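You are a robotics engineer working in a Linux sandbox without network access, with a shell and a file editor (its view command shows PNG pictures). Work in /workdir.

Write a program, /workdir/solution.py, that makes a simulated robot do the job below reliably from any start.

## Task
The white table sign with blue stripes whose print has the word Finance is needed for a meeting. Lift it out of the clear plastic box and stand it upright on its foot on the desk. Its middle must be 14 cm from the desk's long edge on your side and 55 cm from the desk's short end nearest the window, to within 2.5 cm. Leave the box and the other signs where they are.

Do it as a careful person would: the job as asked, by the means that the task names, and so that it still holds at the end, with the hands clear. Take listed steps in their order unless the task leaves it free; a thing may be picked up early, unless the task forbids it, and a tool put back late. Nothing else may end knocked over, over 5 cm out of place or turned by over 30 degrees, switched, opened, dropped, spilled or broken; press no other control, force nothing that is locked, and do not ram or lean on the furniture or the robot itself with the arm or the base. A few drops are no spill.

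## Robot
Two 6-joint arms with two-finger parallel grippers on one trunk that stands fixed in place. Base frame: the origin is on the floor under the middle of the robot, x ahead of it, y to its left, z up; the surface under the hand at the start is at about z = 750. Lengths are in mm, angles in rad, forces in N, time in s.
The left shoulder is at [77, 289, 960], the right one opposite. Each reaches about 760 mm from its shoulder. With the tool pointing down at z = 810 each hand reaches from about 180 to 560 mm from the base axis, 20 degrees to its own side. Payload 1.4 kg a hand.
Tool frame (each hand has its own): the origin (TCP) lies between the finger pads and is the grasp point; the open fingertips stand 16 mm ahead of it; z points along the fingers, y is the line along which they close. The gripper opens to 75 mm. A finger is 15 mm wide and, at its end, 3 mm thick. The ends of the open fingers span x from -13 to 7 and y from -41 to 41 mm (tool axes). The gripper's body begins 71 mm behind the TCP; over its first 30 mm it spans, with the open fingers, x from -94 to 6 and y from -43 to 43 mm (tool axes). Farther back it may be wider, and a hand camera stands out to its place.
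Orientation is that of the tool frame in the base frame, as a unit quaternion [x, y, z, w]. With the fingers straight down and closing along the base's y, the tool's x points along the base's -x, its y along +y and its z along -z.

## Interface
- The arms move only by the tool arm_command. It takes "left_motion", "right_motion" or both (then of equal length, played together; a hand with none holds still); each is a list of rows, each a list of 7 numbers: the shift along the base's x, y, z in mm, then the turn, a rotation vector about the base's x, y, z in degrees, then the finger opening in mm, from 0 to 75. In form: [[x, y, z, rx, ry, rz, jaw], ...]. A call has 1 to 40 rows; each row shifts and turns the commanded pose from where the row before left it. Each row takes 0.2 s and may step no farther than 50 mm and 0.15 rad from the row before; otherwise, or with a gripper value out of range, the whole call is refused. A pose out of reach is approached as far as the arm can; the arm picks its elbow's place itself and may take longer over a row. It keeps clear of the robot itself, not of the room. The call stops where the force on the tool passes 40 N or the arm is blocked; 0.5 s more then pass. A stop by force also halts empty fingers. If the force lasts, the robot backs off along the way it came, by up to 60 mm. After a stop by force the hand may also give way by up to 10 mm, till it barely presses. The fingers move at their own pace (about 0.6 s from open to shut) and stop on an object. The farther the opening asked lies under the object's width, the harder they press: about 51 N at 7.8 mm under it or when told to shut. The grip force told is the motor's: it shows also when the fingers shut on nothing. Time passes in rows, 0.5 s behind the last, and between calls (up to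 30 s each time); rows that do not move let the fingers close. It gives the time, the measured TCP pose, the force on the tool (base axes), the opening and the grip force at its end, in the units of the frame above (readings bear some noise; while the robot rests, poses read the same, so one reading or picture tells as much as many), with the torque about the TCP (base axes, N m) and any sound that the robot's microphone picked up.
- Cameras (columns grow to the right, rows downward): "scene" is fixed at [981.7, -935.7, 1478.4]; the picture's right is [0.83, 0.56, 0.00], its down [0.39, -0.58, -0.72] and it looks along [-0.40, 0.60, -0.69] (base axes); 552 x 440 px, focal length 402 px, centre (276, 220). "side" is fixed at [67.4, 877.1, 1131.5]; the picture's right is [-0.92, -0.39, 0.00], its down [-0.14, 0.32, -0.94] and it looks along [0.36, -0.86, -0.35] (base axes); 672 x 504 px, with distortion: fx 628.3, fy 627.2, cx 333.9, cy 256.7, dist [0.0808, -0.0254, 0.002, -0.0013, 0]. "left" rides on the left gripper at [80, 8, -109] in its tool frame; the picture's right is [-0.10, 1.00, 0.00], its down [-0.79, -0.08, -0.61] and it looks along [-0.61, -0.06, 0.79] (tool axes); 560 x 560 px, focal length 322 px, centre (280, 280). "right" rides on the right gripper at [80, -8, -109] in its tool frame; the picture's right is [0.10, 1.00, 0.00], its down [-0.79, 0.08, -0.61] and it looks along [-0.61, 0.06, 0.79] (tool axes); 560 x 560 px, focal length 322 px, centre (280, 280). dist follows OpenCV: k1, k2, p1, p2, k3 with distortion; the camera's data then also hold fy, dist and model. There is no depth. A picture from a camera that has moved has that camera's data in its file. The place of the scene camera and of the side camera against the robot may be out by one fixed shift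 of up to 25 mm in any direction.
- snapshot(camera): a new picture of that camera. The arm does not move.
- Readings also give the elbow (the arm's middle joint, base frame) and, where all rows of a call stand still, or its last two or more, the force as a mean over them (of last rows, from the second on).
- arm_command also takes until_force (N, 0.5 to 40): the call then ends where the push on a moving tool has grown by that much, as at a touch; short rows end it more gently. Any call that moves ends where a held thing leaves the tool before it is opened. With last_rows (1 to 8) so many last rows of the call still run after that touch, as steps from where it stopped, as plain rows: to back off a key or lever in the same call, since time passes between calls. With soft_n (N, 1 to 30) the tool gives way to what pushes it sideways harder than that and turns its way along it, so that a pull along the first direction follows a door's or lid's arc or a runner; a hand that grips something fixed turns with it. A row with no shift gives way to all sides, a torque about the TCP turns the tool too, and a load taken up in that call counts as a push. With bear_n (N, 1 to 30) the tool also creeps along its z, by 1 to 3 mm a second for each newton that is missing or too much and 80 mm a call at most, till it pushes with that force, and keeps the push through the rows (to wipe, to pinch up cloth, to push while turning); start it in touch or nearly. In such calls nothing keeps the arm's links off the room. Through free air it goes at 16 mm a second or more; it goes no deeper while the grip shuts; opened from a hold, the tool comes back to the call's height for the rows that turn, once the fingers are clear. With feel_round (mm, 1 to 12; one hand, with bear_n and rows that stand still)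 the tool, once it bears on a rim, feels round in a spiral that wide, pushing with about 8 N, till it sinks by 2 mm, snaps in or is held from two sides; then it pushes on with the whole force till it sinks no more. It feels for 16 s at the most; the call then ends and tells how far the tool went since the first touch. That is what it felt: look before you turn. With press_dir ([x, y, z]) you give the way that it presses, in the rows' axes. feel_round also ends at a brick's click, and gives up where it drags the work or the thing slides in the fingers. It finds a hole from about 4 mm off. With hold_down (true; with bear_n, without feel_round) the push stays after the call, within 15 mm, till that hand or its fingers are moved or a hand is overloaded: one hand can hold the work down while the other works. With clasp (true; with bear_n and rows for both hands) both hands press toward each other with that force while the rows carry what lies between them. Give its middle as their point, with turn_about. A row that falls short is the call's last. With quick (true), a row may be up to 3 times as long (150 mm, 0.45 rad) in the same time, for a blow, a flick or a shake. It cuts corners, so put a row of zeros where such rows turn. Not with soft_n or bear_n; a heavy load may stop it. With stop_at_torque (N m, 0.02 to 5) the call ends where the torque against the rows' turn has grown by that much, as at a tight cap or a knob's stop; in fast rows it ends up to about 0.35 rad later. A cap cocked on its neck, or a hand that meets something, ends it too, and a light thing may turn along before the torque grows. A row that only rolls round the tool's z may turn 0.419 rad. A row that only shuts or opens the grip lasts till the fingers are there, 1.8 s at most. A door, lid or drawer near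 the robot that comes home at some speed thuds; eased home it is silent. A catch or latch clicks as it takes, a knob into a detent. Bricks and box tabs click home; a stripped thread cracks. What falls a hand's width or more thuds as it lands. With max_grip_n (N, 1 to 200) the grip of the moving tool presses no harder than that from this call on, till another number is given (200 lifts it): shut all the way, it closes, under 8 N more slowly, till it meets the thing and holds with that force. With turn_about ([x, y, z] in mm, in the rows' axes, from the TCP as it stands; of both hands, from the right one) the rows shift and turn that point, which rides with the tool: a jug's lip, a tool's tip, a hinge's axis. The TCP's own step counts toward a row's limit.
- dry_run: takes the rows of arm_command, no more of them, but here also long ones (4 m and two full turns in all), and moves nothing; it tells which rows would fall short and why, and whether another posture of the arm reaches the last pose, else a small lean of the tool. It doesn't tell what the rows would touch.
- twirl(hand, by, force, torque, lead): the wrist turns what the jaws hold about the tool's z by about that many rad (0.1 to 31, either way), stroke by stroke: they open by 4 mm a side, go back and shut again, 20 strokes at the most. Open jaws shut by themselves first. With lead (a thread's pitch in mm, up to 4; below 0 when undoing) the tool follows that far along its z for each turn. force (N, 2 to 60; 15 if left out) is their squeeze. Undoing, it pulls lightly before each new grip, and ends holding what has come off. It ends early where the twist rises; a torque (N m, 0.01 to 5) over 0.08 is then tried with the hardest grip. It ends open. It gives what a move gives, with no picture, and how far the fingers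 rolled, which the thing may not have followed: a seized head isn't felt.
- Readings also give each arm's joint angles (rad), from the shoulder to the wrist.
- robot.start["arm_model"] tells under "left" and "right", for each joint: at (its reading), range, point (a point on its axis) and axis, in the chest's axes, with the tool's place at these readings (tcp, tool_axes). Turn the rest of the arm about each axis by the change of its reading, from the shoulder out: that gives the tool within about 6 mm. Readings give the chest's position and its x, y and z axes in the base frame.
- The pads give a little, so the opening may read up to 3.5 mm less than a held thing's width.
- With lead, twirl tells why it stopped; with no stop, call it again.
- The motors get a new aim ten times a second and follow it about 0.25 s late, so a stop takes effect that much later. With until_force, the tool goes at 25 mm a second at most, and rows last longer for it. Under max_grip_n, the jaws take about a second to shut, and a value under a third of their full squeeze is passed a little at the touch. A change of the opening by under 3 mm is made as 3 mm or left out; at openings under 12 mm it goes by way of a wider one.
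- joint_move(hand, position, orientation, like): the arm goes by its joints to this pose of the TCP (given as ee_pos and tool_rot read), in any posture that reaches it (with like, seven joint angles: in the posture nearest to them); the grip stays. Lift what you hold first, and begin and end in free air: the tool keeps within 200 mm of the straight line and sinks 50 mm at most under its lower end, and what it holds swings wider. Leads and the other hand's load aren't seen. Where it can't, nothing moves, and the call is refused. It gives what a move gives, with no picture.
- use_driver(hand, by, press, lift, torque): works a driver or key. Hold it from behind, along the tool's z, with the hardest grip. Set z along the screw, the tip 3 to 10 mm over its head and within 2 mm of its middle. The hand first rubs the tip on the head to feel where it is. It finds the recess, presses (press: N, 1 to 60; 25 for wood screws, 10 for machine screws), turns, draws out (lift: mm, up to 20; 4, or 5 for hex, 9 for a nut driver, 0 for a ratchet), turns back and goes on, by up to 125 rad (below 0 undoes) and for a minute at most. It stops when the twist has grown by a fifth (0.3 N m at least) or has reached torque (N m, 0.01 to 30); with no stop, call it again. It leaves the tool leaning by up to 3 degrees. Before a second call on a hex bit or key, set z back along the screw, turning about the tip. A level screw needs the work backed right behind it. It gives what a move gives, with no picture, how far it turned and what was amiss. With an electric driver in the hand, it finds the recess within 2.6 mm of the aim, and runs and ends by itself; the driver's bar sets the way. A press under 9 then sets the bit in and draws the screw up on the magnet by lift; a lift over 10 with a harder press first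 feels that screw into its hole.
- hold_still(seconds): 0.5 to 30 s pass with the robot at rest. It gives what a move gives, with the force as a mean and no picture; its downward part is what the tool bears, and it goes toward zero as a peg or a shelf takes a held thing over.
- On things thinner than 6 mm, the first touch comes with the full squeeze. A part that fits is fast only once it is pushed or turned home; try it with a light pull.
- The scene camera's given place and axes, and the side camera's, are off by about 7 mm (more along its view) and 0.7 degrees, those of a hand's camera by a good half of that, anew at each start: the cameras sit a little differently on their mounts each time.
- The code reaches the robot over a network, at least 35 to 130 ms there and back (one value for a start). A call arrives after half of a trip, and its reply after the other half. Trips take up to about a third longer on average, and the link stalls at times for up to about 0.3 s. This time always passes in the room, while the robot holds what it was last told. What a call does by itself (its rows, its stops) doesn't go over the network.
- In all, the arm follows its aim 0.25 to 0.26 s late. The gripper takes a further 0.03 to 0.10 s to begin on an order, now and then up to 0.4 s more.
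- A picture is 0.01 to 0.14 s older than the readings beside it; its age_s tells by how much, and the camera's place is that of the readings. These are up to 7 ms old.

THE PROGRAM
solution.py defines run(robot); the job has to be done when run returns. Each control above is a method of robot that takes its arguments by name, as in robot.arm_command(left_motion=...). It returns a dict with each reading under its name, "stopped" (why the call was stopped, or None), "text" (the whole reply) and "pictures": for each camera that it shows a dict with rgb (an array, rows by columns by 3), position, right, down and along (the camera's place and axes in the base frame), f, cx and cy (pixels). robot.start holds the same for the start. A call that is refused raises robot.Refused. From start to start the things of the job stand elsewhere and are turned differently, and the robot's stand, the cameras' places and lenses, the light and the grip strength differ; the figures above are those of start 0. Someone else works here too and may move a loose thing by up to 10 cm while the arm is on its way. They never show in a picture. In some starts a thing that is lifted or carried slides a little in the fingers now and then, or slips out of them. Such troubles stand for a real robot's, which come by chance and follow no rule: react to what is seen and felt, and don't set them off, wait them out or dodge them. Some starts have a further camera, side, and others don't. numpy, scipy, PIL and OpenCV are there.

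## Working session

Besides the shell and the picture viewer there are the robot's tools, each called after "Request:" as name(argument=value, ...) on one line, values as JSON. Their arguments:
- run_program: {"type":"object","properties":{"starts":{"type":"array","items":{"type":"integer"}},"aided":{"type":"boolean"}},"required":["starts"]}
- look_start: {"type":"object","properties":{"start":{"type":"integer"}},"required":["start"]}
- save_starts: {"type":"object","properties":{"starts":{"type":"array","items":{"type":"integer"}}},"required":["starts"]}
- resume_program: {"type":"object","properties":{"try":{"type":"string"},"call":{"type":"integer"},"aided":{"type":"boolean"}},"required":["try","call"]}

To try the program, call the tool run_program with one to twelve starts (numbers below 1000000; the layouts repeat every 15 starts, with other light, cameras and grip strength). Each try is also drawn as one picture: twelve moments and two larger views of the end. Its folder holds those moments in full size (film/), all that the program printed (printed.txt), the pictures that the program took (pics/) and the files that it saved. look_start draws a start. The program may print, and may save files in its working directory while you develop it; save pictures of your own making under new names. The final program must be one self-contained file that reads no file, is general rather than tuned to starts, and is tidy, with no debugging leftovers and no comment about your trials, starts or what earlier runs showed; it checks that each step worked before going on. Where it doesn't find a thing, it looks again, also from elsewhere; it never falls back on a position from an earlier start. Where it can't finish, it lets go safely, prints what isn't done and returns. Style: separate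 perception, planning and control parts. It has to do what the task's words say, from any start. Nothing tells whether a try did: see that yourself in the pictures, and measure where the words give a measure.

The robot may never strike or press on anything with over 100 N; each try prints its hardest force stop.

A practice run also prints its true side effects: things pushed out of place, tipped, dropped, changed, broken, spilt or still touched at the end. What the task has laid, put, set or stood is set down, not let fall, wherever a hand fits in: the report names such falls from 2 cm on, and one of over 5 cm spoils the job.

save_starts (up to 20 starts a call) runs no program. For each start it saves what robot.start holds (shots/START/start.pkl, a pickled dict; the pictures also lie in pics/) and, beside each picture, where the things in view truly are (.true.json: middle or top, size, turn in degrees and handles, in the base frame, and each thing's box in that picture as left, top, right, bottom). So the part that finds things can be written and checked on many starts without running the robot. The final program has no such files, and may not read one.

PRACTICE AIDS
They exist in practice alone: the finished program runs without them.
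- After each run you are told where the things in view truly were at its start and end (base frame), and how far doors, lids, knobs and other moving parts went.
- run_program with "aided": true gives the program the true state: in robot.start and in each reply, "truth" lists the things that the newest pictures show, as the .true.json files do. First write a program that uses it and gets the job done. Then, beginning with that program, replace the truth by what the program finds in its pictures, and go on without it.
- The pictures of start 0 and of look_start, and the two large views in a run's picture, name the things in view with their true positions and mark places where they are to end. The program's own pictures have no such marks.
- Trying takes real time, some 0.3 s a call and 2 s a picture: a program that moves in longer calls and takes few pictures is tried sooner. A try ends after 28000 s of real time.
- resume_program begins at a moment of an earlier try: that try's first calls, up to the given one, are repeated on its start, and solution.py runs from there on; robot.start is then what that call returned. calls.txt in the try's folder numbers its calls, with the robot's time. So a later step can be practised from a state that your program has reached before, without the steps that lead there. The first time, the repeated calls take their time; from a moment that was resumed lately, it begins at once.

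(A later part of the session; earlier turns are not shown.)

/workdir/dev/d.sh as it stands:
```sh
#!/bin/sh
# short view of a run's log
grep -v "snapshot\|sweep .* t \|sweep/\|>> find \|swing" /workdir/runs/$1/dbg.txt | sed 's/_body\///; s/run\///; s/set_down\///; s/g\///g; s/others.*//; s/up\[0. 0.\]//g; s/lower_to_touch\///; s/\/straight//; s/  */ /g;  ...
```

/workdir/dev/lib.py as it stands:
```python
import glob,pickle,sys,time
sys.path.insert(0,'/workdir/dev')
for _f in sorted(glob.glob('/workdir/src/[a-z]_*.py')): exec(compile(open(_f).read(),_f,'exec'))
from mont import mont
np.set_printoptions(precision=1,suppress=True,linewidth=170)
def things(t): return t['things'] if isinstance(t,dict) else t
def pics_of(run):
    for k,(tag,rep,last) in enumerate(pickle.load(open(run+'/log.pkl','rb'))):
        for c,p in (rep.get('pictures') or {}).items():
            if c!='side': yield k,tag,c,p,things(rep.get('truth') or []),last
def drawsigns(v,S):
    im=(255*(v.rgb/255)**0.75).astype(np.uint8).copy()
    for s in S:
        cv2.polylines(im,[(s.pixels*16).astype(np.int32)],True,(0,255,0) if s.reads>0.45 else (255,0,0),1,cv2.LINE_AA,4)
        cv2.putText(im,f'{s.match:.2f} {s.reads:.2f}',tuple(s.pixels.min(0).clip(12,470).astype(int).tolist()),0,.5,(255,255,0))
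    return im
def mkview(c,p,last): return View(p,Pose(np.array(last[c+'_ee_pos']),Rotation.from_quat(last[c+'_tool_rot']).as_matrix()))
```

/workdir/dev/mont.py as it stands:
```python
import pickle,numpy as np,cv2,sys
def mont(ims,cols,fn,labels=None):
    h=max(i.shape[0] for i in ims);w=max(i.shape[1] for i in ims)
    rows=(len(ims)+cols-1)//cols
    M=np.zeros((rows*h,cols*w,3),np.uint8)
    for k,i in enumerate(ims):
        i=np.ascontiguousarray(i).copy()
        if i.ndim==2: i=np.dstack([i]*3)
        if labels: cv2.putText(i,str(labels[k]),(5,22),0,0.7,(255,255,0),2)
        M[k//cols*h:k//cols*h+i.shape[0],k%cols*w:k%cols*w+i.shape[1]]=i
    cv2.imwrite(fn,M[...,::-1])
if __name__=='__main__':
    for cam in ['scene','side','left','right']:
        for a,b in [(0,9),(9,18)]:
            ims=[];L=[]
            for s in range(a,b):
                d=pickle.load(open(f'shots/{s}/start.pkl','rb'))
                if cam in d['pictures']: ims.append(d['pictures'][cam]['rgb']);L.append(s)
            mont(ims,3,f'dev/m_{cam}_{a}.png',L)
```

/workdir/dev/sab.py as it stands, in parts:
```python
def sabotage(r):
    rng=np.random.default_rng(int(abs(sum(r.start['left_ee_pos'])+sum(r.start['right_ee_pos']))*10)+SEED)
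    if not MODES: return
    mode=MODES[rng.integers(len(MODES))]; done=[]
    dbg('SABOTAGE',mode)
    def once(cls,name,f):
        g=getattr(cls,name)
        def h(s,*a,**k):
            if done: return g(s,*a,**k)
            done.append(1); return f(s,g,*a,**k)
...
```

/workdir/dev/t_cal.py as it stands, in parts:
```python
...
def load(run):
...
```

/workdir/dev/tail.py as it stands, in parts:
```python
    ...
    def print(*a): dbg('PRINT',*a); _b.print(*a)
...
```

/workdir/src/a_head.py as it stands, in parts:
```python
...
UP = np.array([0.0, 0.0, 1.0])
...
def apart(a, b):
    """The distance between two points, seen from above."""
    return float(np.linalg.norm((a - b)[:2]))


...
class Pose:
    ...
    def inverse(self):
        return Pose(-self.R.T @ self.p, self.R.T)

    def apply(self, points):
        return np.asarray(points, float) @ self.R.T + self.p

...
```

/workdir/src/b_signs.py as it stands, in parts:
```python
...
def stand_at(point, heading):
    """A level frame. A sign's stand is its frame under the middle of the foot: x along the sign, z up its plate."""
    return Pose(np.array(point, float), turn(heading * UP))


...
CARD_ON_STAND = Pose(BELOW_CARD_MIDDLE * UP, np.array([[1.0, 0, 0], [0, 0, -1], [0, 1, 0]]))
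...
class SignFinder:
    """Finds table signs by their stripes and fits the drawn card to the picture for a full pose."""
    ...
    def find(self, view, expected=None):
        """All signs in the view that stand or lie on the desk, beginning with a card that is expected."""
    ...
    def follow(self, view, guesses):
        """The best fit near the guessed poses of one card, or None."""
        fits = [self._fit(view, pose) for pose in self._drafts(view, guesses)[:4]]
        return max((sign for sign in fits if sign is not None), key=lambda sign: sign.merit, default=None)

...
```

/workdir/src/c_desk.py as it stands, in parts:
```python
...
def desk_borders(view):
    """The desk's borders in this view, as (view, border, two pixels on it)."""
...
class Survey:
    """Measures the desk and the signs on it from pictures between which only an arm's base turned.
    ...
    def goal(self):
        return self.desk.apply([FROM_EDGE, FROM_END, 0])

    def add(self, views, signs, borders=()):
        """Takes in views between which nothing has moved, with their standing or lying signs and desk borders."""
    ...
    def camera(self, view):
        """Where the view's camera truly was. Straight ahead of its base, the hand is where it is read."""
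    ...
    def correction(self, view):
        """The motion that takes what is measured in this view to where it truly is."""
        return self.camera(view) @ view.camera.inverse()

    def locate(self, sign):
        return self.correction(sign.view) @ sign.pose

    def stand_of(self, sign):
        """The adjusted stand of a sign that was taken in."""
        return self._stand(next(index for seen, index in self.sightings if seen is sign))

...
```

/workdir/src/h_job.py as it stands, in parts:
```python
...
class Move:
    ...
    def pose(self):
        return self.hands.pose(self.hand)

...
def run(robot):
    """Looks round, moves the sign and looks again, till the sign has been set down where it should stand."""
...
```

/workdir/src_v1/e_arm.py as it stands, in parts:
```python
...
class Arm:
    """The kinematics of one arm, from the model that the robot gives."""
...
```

Request:
run_program(starts=[45,48,49,54,55,47], aided=true)

```text
start 45: the program ran to its end; ended at 100 s after 64 calls; force stops 0; side effects: none; picture: runs/015_start45/film.png
truly, at the start (base frame, mm): table sign middle [570.0, 72.0, 808.0], turned 0.0 degrees; right desk top [540.0, -130.0, 750.0], turned -90.0 degrees; right latch of the clear box middle [571.0, -134.0, 860.0], turned to 158.0 degrees (shut 0.0, open 158.0); left latch of the clear box middle [567.0, 282.0, 860.0], turned to 158.0 degrees (shut 0.0, open 158.0); clear storage box middle [569.0, 74.0, 822.0], turned -89.0 degrees; table sign middle [650.0, 650.0, 804.0], turned -76.0 degrees; table sign middle [446.0, -569.0, 804.0], turned 174.0 degrees
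truly, at the end (base frame, mm): table sign middle [396.0, -198.0, 804.0], turned -28.0 degrees; right desk top [540.0, -130.0, 750.0], turned -90.0 degrees; left latch of the clear box middle [567.0, 282.0, 860.0], turned to 158.0 degrees (shut 0.0, open 158.0); clear storage box middle [569.0, 74.0, 822.0], turned -89.0 degrees; table sign middle [446.0, -569.0, 804.0], turned 174.0 degrees
truly, parts that move: right latch of the clear box turns from 0 (shut) to 158 (open) degrees: 158 at the start, 158 to 158 on the way, 158 at the end; left latch of the clear box turns from 0 (shut) to 158 (open) degrees: 158 at the start, 158 to 158 on the way, 158 at the end; right cable flap turns from 0 (shut) to 100 (open) degrees: -0 at the start, -0 to -0 on the way, -0 at the end
Done: the sign stands 8 mm from its place.

start 48: the program ran to its end; ended at 102 s after 67 calls; force stops 0; side effects: none; picture: runs/015_start48/film.png
truly, at the start (base frame, mm): table sign middle [520.0, 326.0, 808.0], turned 0.0 degrees; right desk top [490.0, -80.0, 750.0], turned -90.0 degrees; left latch of the clear box middle [517.0, 536.0, 860.0], turned to 158.0 degrees (shut 0.0, open 158.0); table sign middle [396.0, -315.0, 804.0], turned 174.0 degrees; right latch of the clear box middle [521.0, 120.0, 860.0], turned to 158.0 degrees (shut 0.0, open 158.0); clear storage box middle [519.0, 328.0, 822.0], turned -89.0 degrees; table sign middle [600.0, 700.0, 804.0], turned -76.0 degrees
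truly, at the end (base frame, mm): table sign middle [340.0, -153.0, 804.0], turned -31.0 degrees; right desk top [490.0, -80.0, 750.0], turned -90.0 degrees; right latch of the clear box middle [521.0, 120.0, 860.0], turned to 158.0 degrees (shut 0.0, open 158.0); clear storage box middle [519.0, 328.0, 822.0], turned -89.0 degrees; table sign middle [396.0, -315.0, 804.0], turned 174.0 degrees; left latch of the clear box middle [517.0, 536.0, 860.0], turned to 158.0 degrees (shut 0.0, open 158.0)
truly, parts that move: left latch of the clear box turns from 0 (shut) to 158 (open) degrees: 158 at the start, 158 to 158 on the way, 158 at the end; right latch of the clear box turns from 0 (shut) to 158 (open) degrees: 158 at the start, 158 to 158 on the way, 158 at the end
Done: the sign stands 3 mm from its place.

start 49: the program ran to its end; ended at 159 s after 106 calls; force stops 0; side effects: none; picture: runs/015_start49/film.png
truly, at the start (base frame, mm): table sign middle [620.0, 242.0, 808.0], turned 0.0 degrees; right desk top [590.0, -180.0, 750.0], turned -90.0 degrees; left latch of the clear box middle [617.0, 452.0, 860.0], turned to 158.0 degrees (shut 0.0, open 158.0); right latch of the clear box middle [621.0, 36.0, 860.0], turned to 158.0 degrees (shut 0.0, open 158.0); table sign middle [496.0, -399.0, 804.0], turned 174.0 degrees; table sign middle [700.0, 600.0, 804.0], turned -76.0 degrees; clear storage box middle [619.0, 244.0, 822.0], turned -89.0 degrees
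truly, at the end (base frame, mm): table sign middle [434.0, -257.0, 804.0], turned -48.0 degrees; right desk top [590.0, -180.0, 750.0], turned -90.0 degrees; clear storage box middle [619.0, 244.0, 822.0], turned -89.0 degrees; left latch of the clear box middle [617.0, 452.0, 860.0], turned to 158.0 degrees (shut 0.0, open 158.0); right latch of the clear box middle [621.0, 36.0, 860.0], turned to 158.0 degrees (shut 0.0, open 158.0); table sign middle [496.0, -399.0, 804.0], turned 174.0 degrees
truly, parts that move: left latch of the clear box turns from 0 (shut) to 158 (open) degrees: 158 at the start, 158 to 158 on the way, 158 at the end; right latch of the clear box turns from 0 (shut) to 158 (open) degrees: 158 at the start, 158 to 158 on the way, 158 at the end
Done: the sign stands 4 mm from its place.

start 54: the program ran to its end; ended at 106 s after 67 calls; force stops 0; side effects: none; picture: runs/015_start54/film.png
truly, at the start (base frame, mm): table sign middle [520.0, 338.0, 808.0], turned 0.0 degrees; right desk top [490.0, -80.0, 750.0], turned -90.0 degrees; left latch of the clear box middle [517.0, 548.0, 860.0], turned to 158.0 degrees (shut 0.0, open 158.0); right latch of the clear box middle [521.0, 132.0, 860.0], turned to 158.0 degrees (shut 0.0, open 158.0); table sign middle [396.0, -303.0, 804.0], turned 174.0 degrees; clear storage box middle [519.0, 340.0, 822.0], turned -89.0 degrees; table sign middle [600.0, 700.0, 804.0], turned -76.0 degrees
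truly, at the end (base frame, mm): table sign middle [339.0, -150.0, 804.0], turned -20.0 degrees; right desk top [490.0, -80.0, 750.0], turned -90.0 degrees; right latch of the clear box middle [521.0, 132.0, 860.0], turned to 158.0 degrees (shut 0.0, open 158.0); clear storage box middle [519.0, 340.0, 822.0], turned -89.0 degrees; table sign middle [396.0, -303.0, 804.0], turned 174.0 degrees; left latch of the clear box middle [517.0, 548.0, 860.0], turned to 158.0 degrees (shut 0.0, open 158.0)
truly, parts that move: left latch of the clear box turns from 0 (shut) to 158 (open) degrees: 158 at the start, 158 to 158 on the way, 158 at the end; right latch of the clear box turns from 0 (shut) to 158 (open) degrees: 158 at the start, 158 to 158 on the way, 158 at the end
Done: the sign stands 2 mm from its place.

start 55: the program ran to its end; ended at 98 s after 64 calls; force stops 0; side effects: none; picture: runs/015_start55/film.png
truly, at the start (base frame, mm): table sign middle [520.0, 71.0, 808.0], turned 0.0 degrees; right desk top [490.0, -180.0, 750.0], turned -90.0 degrees; right latch of the clear box middle [521.0, -135.0, 860.0], turned to 158.0 degrees (shut 0.0, open 158.0); left latch of the clear box middle [517.0, 281.0, 860.0], turned to 158.0 degrees (shut 0.0, open 158.0); clear storage box middle [519.0, 73.0, 822.0], turned -89.0 degrees; table sign middle [600.0, 600.0, 804.0], turned -76.0 degrees
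truly, at the end (base frame, mm): table sign middle [339.0, -250.0, 804.0], turned -38.0 degrees; right desk top [490.0, -180.0, 750.0], turned -90.0 degrees; left latch of the clear box middle [517.0, 281.0, 860.0], turned to 158.0 degrees (shut 0.0, open 158.0); clear storage box middle [519.0, 73.0, 822.0], turned -89.0 degrees; table sign middle [396.0, -570.0, 804.0], turned 174.0 degrees
truly, parts that move: right latch of the clear box turns from 0 (shut) to 158 (open) degrees: 158 at the start, 158 to 158 on the way, 158 at the end; left latch of the clear box turns from 0 (shut) to 158 (open) degrees: 158 at the start, 158 to 158 on the way, 158 at the end; right cable flap turns from 0 (shut) to 100 (open) degrees: -0 at the start, -0 to -0 on the way, -0 at the end
Done: the sign stands 3 mm from its place.

start 47: the program ran to its end; ended at 146 s after 95 calls; force stops 0; side effects: none; picture: runs/015_start47/film.png
truly, at the start (base frame, mm): table sign middle [473.0, 219.0, 808.0], turned 0.0 degrees; right desk top [540.0, -80.0, 750.0], turned -90.0 degrees; left latch of the clear box middle [470.0, 429.0, 860.0], turned to 158.0 degrees (shut 0.0, open 158.0); right latch of the clear box middle [474.0, 13.0, 860.0], turned to 158.0 degrees (shut 0.0, open 158.0); clear storage box middle [472.0, 221.0, 822.0], turned -89.0 degrees; table sign middle [349.0, -421.0, 804.0], turned 174.0 degrees; table sign middle [650.0, 700.0, 804.0], turned -76.0 degrees
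truly, at the end (base frame, mm): table sign middle [388.0, -153.0, 804.0], turned -40.0 degrees; right desk top [540.0, -80.0, 750.0], turned -90.0 degrees; clear storage box middle [471.0, 221.0, 822.0], turned -89.0 degrees; left latch of the clear box middle [469.0, 429.0, 860.0], turned to 158.0 degrees (shut 0.0, open 158.0); table sign middle [349.0, -421.0, 804.0], turned 174.0 degrees; right latch of the clear box middle [473.0, 13.0, 860.0], turned to 158.0 degrees (shut 0.0, open 158.0)
truly, parts that move: left latch of the clear box turns from 0 (shut) to 158 (open) degrees: 158 at the start, 158 to 158 on the way, 158 at the end; right latch of the clear box turns from 0 (shut) to 158 (open) degrees: 158 at the start, 158 to 158 on the way, 158 at the end
Setback: the sign slipped out of the fingers.
Done: the sign stands 5 mm from its place.
```

```bash
cd /workdir; python dev/sum.py 015 | cut -c1-420; dev/d.sh 015_start49 190 | sed -n '14,40p'; dev/d.sh 015_start47 190 | sed -n '14,40p'
```

```text
015_start45  g65/49/30 dz2 5t4f31 -1t2f232 W-71.6,,1.4,51.5 0t1f249 5t3f238 5t2f140 W-69.7,,5.6,57.3 4t1f42 W-70.8,,2.6,58.3 4t0f17 rel[6. 2.] 82t0f0 | seen[5. 6.]
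015_start47  g60/58/10 dz-6 47t0f6 125t0f4 rel[ 71. 368.] 217t0f4 SETBACK: THE SIGN SLIPPED OUT OF THE FINGERS. | seen[ 64. 363.] g65/58/10 dz-6 3t2f46 0t1f225 W-63.4,-5.,,36.3 0t0f244 4t1f237 13t6f110 W-64.,-12.3,46.8 9t2f24 W-65.1,-14.5,47.9 8t0f10 rel[-2. -3.] 91t0f0 | seen[ 2. -4.]
015_start48  g60/58/10 dz-5 4t3f41 0t1f227 W-64.3,,5.8,43. 0t1f250 13t3f222 23t11f97 W-65.9,-12.6,56.1 16t2f21 W-64.5,-16.3,58.5 12t1f21 rel[ 0. -3.] 100t0f0 | seen[ 2. -2.]
015_start49  g65/49/30 dz0 6t4f32 -0t1f231 W-93.,,20.,,55.9 -0t1f251 4t1f260 6t1f137 W-86.,,-1.8,60.8 6t1f47 W-85.1,-2.7,61.5 8t1f14 rel[-23.   4.] 88t0f0 | seen[-15.   5.] g-0/58/0 dz-5 1t2f14 W0.,,0.,49.5 0t2f36 1t0f28 rel[-6. -7.] 93t0f0 | seen[ 0. -4.]
015_start54  g65/58/10 dz-6 4t3f41 0t1f228 W-80.9,17.5,38.9 3t1f239 -1t4f243 -1t4f131 W-71.8,-10.4,47. 2t1f40 W-72.8,-12.7,47.5 2t1f18 rel[-1.  0.] 88t0f0 | seen[2. 0.]
015_start55  g65/52/25 dz-4 5t3f39 0t1f228 W-88.,,8.1,49.4 3t2f241 3t1f261 5t2f135 W-75.1,-2.,,54.4 5t0f48 W-75.,,-1.8,54.9 5t1f16 rel[-1.  0.] 91t0f0 | seen[2. 3.]
 23 pick_up/<genexpr>/lower_through_free_air l t 33.4 n 3 d [-3.3 1. -11.5] at [552.4 242.7 876.8] F [-4.5, 0.1, 1.1] w 61.5 | S [620. 242. 808.] y0 t0 foot754
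 24 pick_up/<genexpr>/lower_through_free_air l t 35.4 n 4 d [1.1 0.3 -30.2] at [554.7 242.9 848.3] F [0.4, -0.3, 1.5] w 61.5 | S [620. 242. 808.] y0 t0 foot754
 25 pick_up/<genexpr>/lower_through_free_air l t 37.2 n 3 d [-1.2 0.1 -27.7] at [554.2 242.2 821.2] F [0.1, -0.2, 2.0] w 61.5 | S [620. 242. 808.] y0 t0 foot754
 26 pick_up/<genexpr>/lower_through_free_air l t 38.5 n 3 d [-0.7 0.8 -12.6] at [553.3 243. 808.8] F [0.3, -0.1, 1.7] w 61.5 | S [620. 242. 808.] y0 t0 foot754
 27 pick_up/set_jaw l t 40.3 n 3 d [0. 0. 0.] at [553.1 242.7 808.1] F [-1.2, -0.6, 2.3] w 3.7 | S [620. 242. 808.] y0 t0 foot754
 28 lift/go l t 41.8 n 5 d [0. 0. 64.8] at [541.1 244.3 848.3] F [-0.4, 0.6, -3.9] w 3.7 | S [608. 243. 842.] y-1 t4 foot782
 29 lift/go l t 44.8 n 12 d [12. -1.6 175.8] at [557.5 242.9 1035.7] F [-5.0, 0.1, -3.4] w 3.7 | S [624. 241. 1036.] y-1 t1 foot981
 >> look_at_held [649.8 216.1 981.3] h-3 up[-0.5 1.5]
 >> watch grip [-93. 20. 55.9] [27.2 1.8 -50.4]
 35 carry/go/travel l t 56.4 n 3 d [-32.2 19.8 26.4] at [529.6 258.4 1055.8] F [5.7, -0.9, 1.4] w 3.7 | S [596. 259. 1056.] y2 t1 foot1001
 36 carry/go/travel l t 60.9 n 19 d [-194.9 -355.6 6.1] at [333.6 -89. 1068.4] F [-2.2, 4.9, -5.4] w 3.7 | S [376. -146. 1064.] y-47 t1 foot1010
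 37 carry/go l t 63.4 n 10 d [46.6 -74. -122.5] at [377.6 -161. 947.8] F [-1.2, 2.3, 0.0] w 3.7 | S [421. -216. 942.] y-48 t1 foot887
 >> look_at_held [434.3 -226. 887.2] h-51 up[-0.8 -0.6]
 >> watch grip [-86. -1.8 60.8] [27. 1.3 -50.5]
 40 carry/go l t 69.7 n 11 d [-4.2 -29.5 -92. ] at [376.9 -190.3 857.4] F [-1.3, 1.6, -0.3] w 3.7 | S [422. -244. 851.] y-48 t1 foot797
 >> look_at_held [433. -254.7 796.2] h-51 up[-0.3 0.1]
 >> watch grip [-85.1 -2.7 61.5] [27.2 1.3 -50.4]
 43 carry/go l t 73.0 n 3 d [-3.5 -1.4 -27.8] at [371.5 -192.4 827. ] F [1.2, -1.4, -0.6] w 3.7 | S [416. -245. 819.] y-47 t1 foot764
 44 nudge l t 74.2 n 2 d [0. 0. -5.] at [371.8 -193.3 823.1] F [4.9, -7.3, 0.4] w 3.7 | S [417. -246. 815.] y-47 t1 foot761
 45 nudge l t 75.1 n 2 d [0. 0. -5.] at [371.4 -192.5 817.5] F [0.9, -0.5, 0.4] w 3.7 | S [416. -245. 810.] y-47 t1 foot755
 46 nudge l t 76.1 n 2 d [0. 0. -5.] at [371.8 -192.4 813.8] F [-1.0, 1.5, 0.3] w 3.7 | S [416. -245. 807.] y-47 t1 foot752
 47 nudge l t 77.0 n 2 d [0. 0. -5.] at [371.9 -193.6 810.6] F [0.8, -0.5, 0.6] w 3.7 | S [417. -246. 804.] y-47 t0 foot750
 48 nudge l t 78.0 n 2 d [0. 0. -5.] at [371.9 -193.6 810.4] F [0.2, 0.6, 1.3] w 3.7 | S [417. -246. 804.] y-47 t0 foot750
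 49 nudge l t 78.9 n 2 d [0. 0. -5.] at [372.1 -193.6 810.2] F [1.6, -3.3, 4.3] w 3.7 | S [417. -246. 804.] y-47 t0 foot750
 50 nudge l t 79.9 n 2 d [0. 0. 10.] at [372.7 -193.7 810. ] F [-6.3, 10.2, -0.4] w 3.7 | S [417. -246. 804.] y-47 t0 foot750
 >> lower_to_touch True
 51 let_go/set_jaw l t 82.3 n 3 d [0. 0. 0.] at [373.2 -193.3 810.2] F [0.4, 0.8, -0.3] w 55.1 | S [417. -246. 804.] y-47 t0 foot750
 24 pick_up/<genexpr>/lower_through_free_air l t 34.5 n 5 d [-0.4 0.9 -38.1] at [413.7 213.6 838.3] F [-0.5, -0.5, 1.4] w 61.6 | S [473. 219. 808.] y0 t0 foot754
 25 pick_up/<genexpr>/lower_through_free_air l t 36.3 n 3 d [-1.4 -0.5 -26.4] at [412.8 212.2 810.5] F [-0.8, 0.4, 1.8] w 61.6 | S [473. 219. 808.] y0 t0 foot754
 26 pick_up/<genexpr>/lower_through_free_air l t 37.5 n 3 d [-0.5 0.9 -10.6] at [410.6 213.7 800.4] F [-1.2, -0.4, 2.3] w 61.6 | S [473. 219. 808.] y0 t0 foot754
 27 pick_up/set_jaw l t 39.2 n 3 d [0. 0. 0.] at [412.8 212.8 801.7] F [0.2, -0.4, 2.4] w 3.9 | S [474. 216. 808.] y0 t1 foot754
 28 lift/go l t 40.8 n 5 d [0. 0. 64.8] at [406.2 214.7 850.9] F [1.2, 0.1, -4.0] w 3.9 | S [460. 218. 810.] y0 t0 foot756
 29 lift/go l t 42.9 n 11 d [6.6 -1.9 166.8] at [413.6 214.1 926.6] F [0.2, 0.1, -0.2] w 0.0 stopped in row 5 (left hand): the held thing left the tool; the commanded pose is now the measure
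 >> lower_to_touch False
 30 put_back/let_go/set_jaw l t 44.5 n 3 d [0. 0. 0.] at [413.6 214.3 926.6] F [0.2, 0.7, 0.2] w 54.7 | S [461. 218. 808.] y1 t0 foot754
 31 put_back/let_go l t 46.4 n 7 d [-19.3 1. 98.1] at [393.6 215.9 1018.9] F [1.1, 0.6, -1.9] w 54.7 | S [461. 218. 808.] y1 t0 foot754
PRINT Setback: the sign slipped out of the fingers.
 >> find_box [472.2 215. 750. ] h-2 
 >> look_round goal [395.1 -148.6 750. ] sign [459.6 214.1 751.1] h179 box [472.2 215. 750. ] h-2 
 46 pick_up/measure/measure/travel l t 68.7 n 6 d [-7. 30.9 -90.2] at [383.8 266.7 985.1] F [2.8, -0.3, 1.1] w 0.0 | S [461. 218. 808.] y1 t0 foot754
 >> measure [454.6 213.4 750.2] h177 err [-1.3 3.7 0. ] m0.93 r0.70
 >> find_box [467.1 211.2 750. ] h-4 
 >> plan_grip off 65 depth 58 tilt 10
 >> plan_place [395.1 -148.6 750. ] h-39 
 48 pick_up/measure/measure/travel l t 72.6 n 9 d [9.2 10.2 -65.4] at [393.4 279.5 924.5] F [-0.2, 1.0, 1.1] w 0.0 | S [461. 218. 808.] y1 t0 foot754
 50 pick_up/measure/measure/travel l t 75.1 n 6 d [-7.9 -137.4 -4.8] at [383.3 143.9 918.4] F [-4.1, 2.2, -2.0] w 0.0 | S [461. 218. 808.] y1 t0 foot754
 >> measure [460.9 206.5 750.2] h-4 err [-0.3 2.6 -0. ] m0.90 r0.62
 52 pick_up l t 77.4 n 5 d [12.8 67.3 -8.7] at [397.2 208.8 904.2] F [4.7, -1.4, -0.1] w 62.3 | S [461. 218. 808.] y1 t0 foot754
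 53 pick_up/<genexpr>/lower_through_free_air l t 79.5 n 5 d [-1.1 2.4 -34.5] at [397.9 212.2 876.1] F [-0.5, -0.4, 1.8] w 62.3 | S [461. 218. 808.] y1 t0 foot754
 54 pick_up/<genexpr>/lower_through_free_air l t 81.8 n 5 d [-1.8 -1. -38.4] at [395. 210.4 835.7] F [0.0, -0.2, 0.8] w 62.3 | S [461. 218. 808.] y1 t0 foot754
 55 pick_up/<genexpr>/lower_through_free_air l t 83.5 n 3 d [1.1 0.8 -24. ] at [397.1 210.2 813.5] F [0.5, 0.3, 2.0] w 62.3 | S [461. 218. 808.] y1 t0 foot754
 56 pick_up/<genexpr>/lower_through_free_air l t 84.9 n 3 d [-1. 1. -13.8] at [396.5 210.7 801. ] F [0.4, 0.0, 2.8] w 62.3 | S [461. 218. 808.] y1 t0 foot754
 57 pick_up/set_jaw l t 86.4 n 3 d [0. 0. 0.] at [396.9 212.2 802.2] F [1.7, -0.4, 4.6] w 3.9 | S [462. 216. 808.] y0 t0 foot754
 58 lift/go l t 88.0 n 5 d [0. 0. 64.8] at [389.7 215.1 850.9] F [-0.7, -0.1, -3.1] w 3.9 | S [454. 218. 854.] y1 t2 foot796
```

```bash
cd /workdir; grep -h "look_round goal" runs/015*/dbg.txt | cut -c1-90; cd dev; cat > t_held.py <<'E'
from lib import *
from multiprocessing import Pool
F=SignFinder()
G=[(390,-200),(340,-200),(390,-150),(340,-150),(440,-250),(390,-200),(340,-250),(390,-150),(390,-200),(340,-150),(340,-250),(340,-200),(390,-150),(390,-250),(440,-250)]
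def f(run):
    g=np.array(G[int(run.split('start')[1])%15]); out=[run[8:]]; views=[]; sv=None
    log=pickle.load(open(run+'/log.pkl','rb')); base=Arm(log[0][1],'right').base
    for k,tag,c,p,T,last in pics_of(run):
        if c!='right': continue
        v=mkview(c,p,last)
        if 'sweep' in tag:
            views.append(v)
            if len(views)==5:
                S=[s for v in views for s in F.find(v) if s.standing]
                sv=Survey(base).add(views,S,[b for v in views for b in desk_borders(v)]); views=[]
                out.append(f'\n  sweep goal {sv.goal[:2]-g} sh {sv.shared[:3]} {np.degrees(sv.shared[3:])} n{len(S)}')
                for s in S:
                    if s.wanted:
                        t=min((t for t in T if t['name']=='table sign'),key=lambda t:apart(np.array(t['centre']),s.pose.p))
                        if apart(np.array(t['centre']),np.array([*g,0]))<60: out.append(f'sign {sv.stand_of(s).p[:2]-t["centre"][:2]}'); break
        elif 'look_at_held' in tag:
            B=list(desk_borders(v)); sv.add([v],[],B); h=np.array(last['left_ee_pos'])
            ts=[t for t in T if t['name']=='table sign' and np.linalg.norm(h-t['centre'])<150]
            if not ts: out.append('\n   notruth'); continue
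            t=ts[0]; e=stand_at(np.array(t['centre'])-54*UP,np.radians(t['yaw']))
            s=F.follow(v,[sv.correction(v).inverse()@e@CARD_ON_STAND])
            if s is None: out.append('\n   none'); continue
            d=(sv.locate(s)@CARD_ON_STAND.inverse()).apply(54*UP)-t['centre']
            out.append(f'\n   held z{t["centre"][2]:.0f} dist {np.linalg.norm(s.pose.p-v.camera.p):.0f} goal {sv.goal[:2]-g} err {d} b{[b[1] for b in B]} m{s.match:.2f} r{s.reads:.2f} v{s.visible:.1f}')
    return ' '.join(out)
for o in Pool(2).map(f,sorted(sum((glob.glob(f'../runs/{a}*') for a in sys.argv[1:]),[]))): print(o)
E
OMP_NUM_THREADS=1 python t_held.py 015
```

```text
    >> look_round goal [ 397.9 -206.4  750. ] sign [574.7  69.8 750. ] h180 up[0. 0.] box 
    >> look_round goal [ 396.4 -206.   750. ] sign [ 401.6 -200.3  751.1] h-28 up[0. 0.] b
    >> look_round goal [ 393.8 -145.   750. ] sign [472.2 215.  751.1] h178 up[0. 0.] box 
    >> look_round goal [ 395.1 -148.6  750. ] sign [459.6 214.1 751.1] h179 up[0. 0.] box 
    >> look_round goal [ 393.3 -142.   750. ] sign [ 395.6 -146.5  752. ] h-39 up[0. 0.] b
    >> look_round goal [ 334.6 -151.1  750. ] sign [524.3 325.3 751.2] h179 up[0. 0.] box 
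    >> look_round goal [ 335.2 -152.9  750. ] sign [ 336.8 -154.9  751.3] h-31 up[0. 0.] b
    >> look_round goal [ 439.6 -255.7  750. ] sign [622.1 239.7 750.2] h180 up[0. 0.] box 
    >> look_round goal [ 438.5 -259.6  750. ] sign [ 423.2 -254.2  751.1] h-49 up[0. 0.] b
    >> look_round goal [ 439.6 -260.9  750. ] sign [ 440.1 -265.   751.7] h-50 up[0. 0.] b
    >> look_round goal [ 347.9 -154.1  750. ] sign [529.7 330.1 750.9] h179 up[0. 0.] box 
    >> look_round goal [ 348.3 -156.5  750. ] sign [ 350.  -156.   751.3] h-22 up[0. 0.] b
    >> look_round goal [ 344.3 -252.7  750. ] sign [514.8  62.2 750.3] h178 up[0. 0.] box 
    >> look_round goal [ 343.7 -255.7  750. ] sign [ 345.6 -253.1  751.4] h-39 up[0. 0.] b
015_start45 
  sweep goal [ 7.9 -6.4] sh [-18.1   7.4  -0.4] [ 2.3  2.5 -0.7] n7 
   held z1038 dist 543 goal [ 7.9 -6.3] err [ 7.3 -1.9  5.2] b[0] m0.94 r0.81 v0.5 
   held z944 dist 303 goal [  6.2 -10.9] err [ 3.9 -7.5  3.6] b[1] m0.97 r0.84 v0.8 
   held z846 dist 379 goal [  6.2 -10.9] err [ 4.6 -7.6  2.6] b[1] m0.96 r0.79 v0.8 
  sweep goal [ 6.4 -6. ] sh [-16.    7.5  -0.8] [ 2.2  2.8 -0.8] n10 sign [ 5.6 -2.3]
015_start47 
  sweep goal [3.8 5. ] sh [-37.6   6.2   6.9] [ 1.5  5.9 -0.8] n7 
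  sweep goal [5.1 1.4] sh [-35.8   4.7   9.1] [ 1.6  5.8 -1.2] n7 
   held z1030 dist 559 goal [5.1 1.5] err [-0.5  4.6 13.1] b[0] m0.92 r0.77 v0.6 
   held z923 dist 335 goal [ 5.  -1.8] err [6.9 0.5 8.5] b[0, 1] m0.96 r0.82 v0.7 
   held z831 dist 399 goal [ 5.  -1.7] err [7.3 1.5 7.6] b[0, 1] m0.97 r0.77 v0.7 
  sweep goal [3.3 8.1] sh [-38.2   5.8   4. ] [ 1.4  5.9 -1. ] n9 sign [7.5 6.5]
015_start48 
  sweep goal [-5.4 -1.1] sh [-3.5  3.   6.2] [ 0.7 -0.3 -0.4] n4 
   none 
   held z1033 dist 685 goal [-5.3 -1.5] err [-3.8 -4.1  6.6] b[0] m0.94 r0.74 v0.6 
   held z919 dist 331 goal [-5.4 -1.7] err [ 41.6 -31.9  -3.6] b[] m0.72 r0.06 v0.8 
   held z828 dist 370 goal [-5.4 -1.7] err [-4.3 -0.   4.2] b[] m0.97 r0.78 v0.7 
  sweep goal [-4.8 -2.9] sh [-2.1  3.7  4.2] [ 0.6 -0.5 -0.4] n7 sign [-3.2 -1.9]
015_start49 
  sweep goal [-0.4 -5.7] sh [-7.7 -3.8  9.5] [-0.8 -2.3  0.2] n5 
   none 
   held z1036 dist 695 goal [  3.8 -10.5] err [ 25.3 -23.5  -0.8] b[0] m0.98 r0.81 v0.8 
   held z942 dist 343 goal [  3.3 -12.3] err [ 12.5 -10.5  -0.8] b[0, 1] m0.96 r0.86 v0.8 
   held z851 dist 394 goal [  3.1 -12.8] err [ 11.8 -10.6  -0.8] b[0, 1] m0.98 r0.82 v0.8 
  sweep goal [-1.5 -9.6] sh [-1.9 -2.1  9.8] [-0.8 -2.3  0.5] n8 sign [ 6.2 -8.2] 
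  sweep goal [ -0.4 -10.9] sh [-1.  -2.1 11. ] [-0.8 -2.3  0.4] n8 sign [ 6.1 -8. ]
015_start54 
  sweep goal [ 7.9 -4.1] sh [-4.2 -1.2 10. ] [ 1.4 -2.2  0.1] n4 
   none 
   held z1033 dist 710 goal [ 8.  -4.4] err [ 22.9 -17.3  10.2] b[0] m0.96 r0.74 v0.7 
   held z942 dist 312 goal [ 8.1 -4.7] err [ 9.7 -6.   4.3] b[1] m0.98 r0.80 v0.7 
   held z845 dist 366 goal [ 8.2 -4.7] err [ 9.4 -6.4  2.7] b[] m0.96 r0.83 v0.7 
  sweep goal [ 8.3 -6.5] sh [-3.4 -0.6  8.5] [ 1.3 -2.4  0.1] n6 sign [11. -6.]
015_start55 
  sweep goal [ 4.3 -2.7] sh [-7.6 -2.8  5. ] [ 1.2 -0.7  0.4] n8 
   none 
   held z1034 dist 513 goal [ 4.2 -2.6] err [ 17.  -10.1   2.1] b[] m0.97 r0.88 v0.6 
   held z939 dist 269 goal [ 4.2 -2.6] err [ 5.8 -1.5  1. ] b[] m0.98 r0.85 v0.8 
   held z852 dist 333 goal [ 4.2 -2.6] err [ 6.4 -2.2  0.8] b[] m0.98 r0.80 v0.7 
  sweep goal [ 3.7 -5.7] sh [-5.  -3.5  6.1] [ 1.2 -0.8  0.4] n10 sign [ 6.6 -3.1]
```

```bash
cd /workdir; grep -n "look_at_held.*snapshot" runs/015_start49/dbg.txt runs/015_start55/dbg.txt runs/015_start48/dbg.txt| cut -c1-90; ls runs/015_start49/pics | head -60 | tr '\n' ' '
```

```text
runs/015_start49/dbg.txt:47: 31 set_down/lift/g/watch/g/look_at_held/look snapshot {'camer
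runs/015_start49/dbg.txt:49: 33 set_down/lift/g/watch/g/look_at_held/look snapshot {'camer
runs/015_start49/dbg.txt:57: 39 set_down/carry/g/watch/g/look_at_held/look snapshot {'came
runs/015_start49/dbg.txt:62: 42 set_down/carry/g/watch/g/look_at_held/look snapshot {'came
runs/015_start55/dbg.txt:45: 29 set_down/lift/g/watch/g/look_at_held/look snapshot {'camer
runs/015_start55/dbg.txt:47: 31 set_down/lift/g/watch/g/look_at_held/look snapshot {'camer
runs/015_start55/dbg.txt:55: 37 set_down/carry/g/watch/g/look_at_held/look snapshot {'came
runs/015_start55/dbg.txt:60: 40 set_down/carry/g/watch/g/look_at_held/look snapshot {'came
runs/015_start48/dbg.txt:46: 30 set_down/lift/g/watch/g/look_at_held/look snapshot {'camer
runs/015_start48/dbg.txt:48: 32 set_down/lift/g/watch/g/look_at_held/look snapshot {'camer
runs/015_start48/dbg.txt:56: 38 set_down/carry/g/watch/g/look_at_held/look snapshot {'came
runs/015_start48/dbg.txt:61: 41 set_down/carry/g/watch/g/look_at_held/look snapshot {'came
000_left.json 000_left.png 000_right.json 000_right.png 000_scene.json 000_scene.png 000_side.json 000_side.png 005_left.json 005_left.png 007_left.json 007_left.png 010_right.json 010_right.png 012_right.json 012_right.png 014_right.json 014_right.png 017_right.json 017_right.png 019_right.json 019_right.png 022_left.json 022_left.png 024_left.json 024_left.png 039_right.json 039_right.png 041_right.json 041_right.png 050_right.json 050_right.png 053_right.json 053_right.png 070_left.json 070_left.png 072_left.json 072_left.png 075_right.json 075_right.png 077_right.json 077_right.png 079_right.json 079_right.png 082_right.json 082_right.png 084_right.json 084_right.png 087_right.json 087_right.png 089_right.json 089_right.png 116_left.json 116_left.png 119_left.json 119_left.png 121_right.json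 121_right.png 123_right.json 123_right.png 
```

```bash
cd /workdir/dev; cat > t_pic.py <<'E'
from lib import *
# t_pic.py cols scale run:k,k ...
ims=[];Lb=[]
for a in sys.argv[3:]:
    run,kk=a.split(':');kk=list(map(int,kk.split(',')))
    for k,tag,c,p,T,last in pics_of(glob.glob('../runs/'+run)[0]):
        if k in kk: ims.append(cv2.resize(p['rgb'],None,fx=float(sys.argv[2]),fy=float(sys.argv[2]),interpolation=cv2.INTER_AREA));Lb.append(f'{run}:{k}{c[0]}')
mont(ims,int(sys.argv[1]),'v.png',Lb)
E
python t_pic.py 3 0.8 015_start49:31,33,39 015_start55:29,31 015_start48:38
```

```text
(no output)
```

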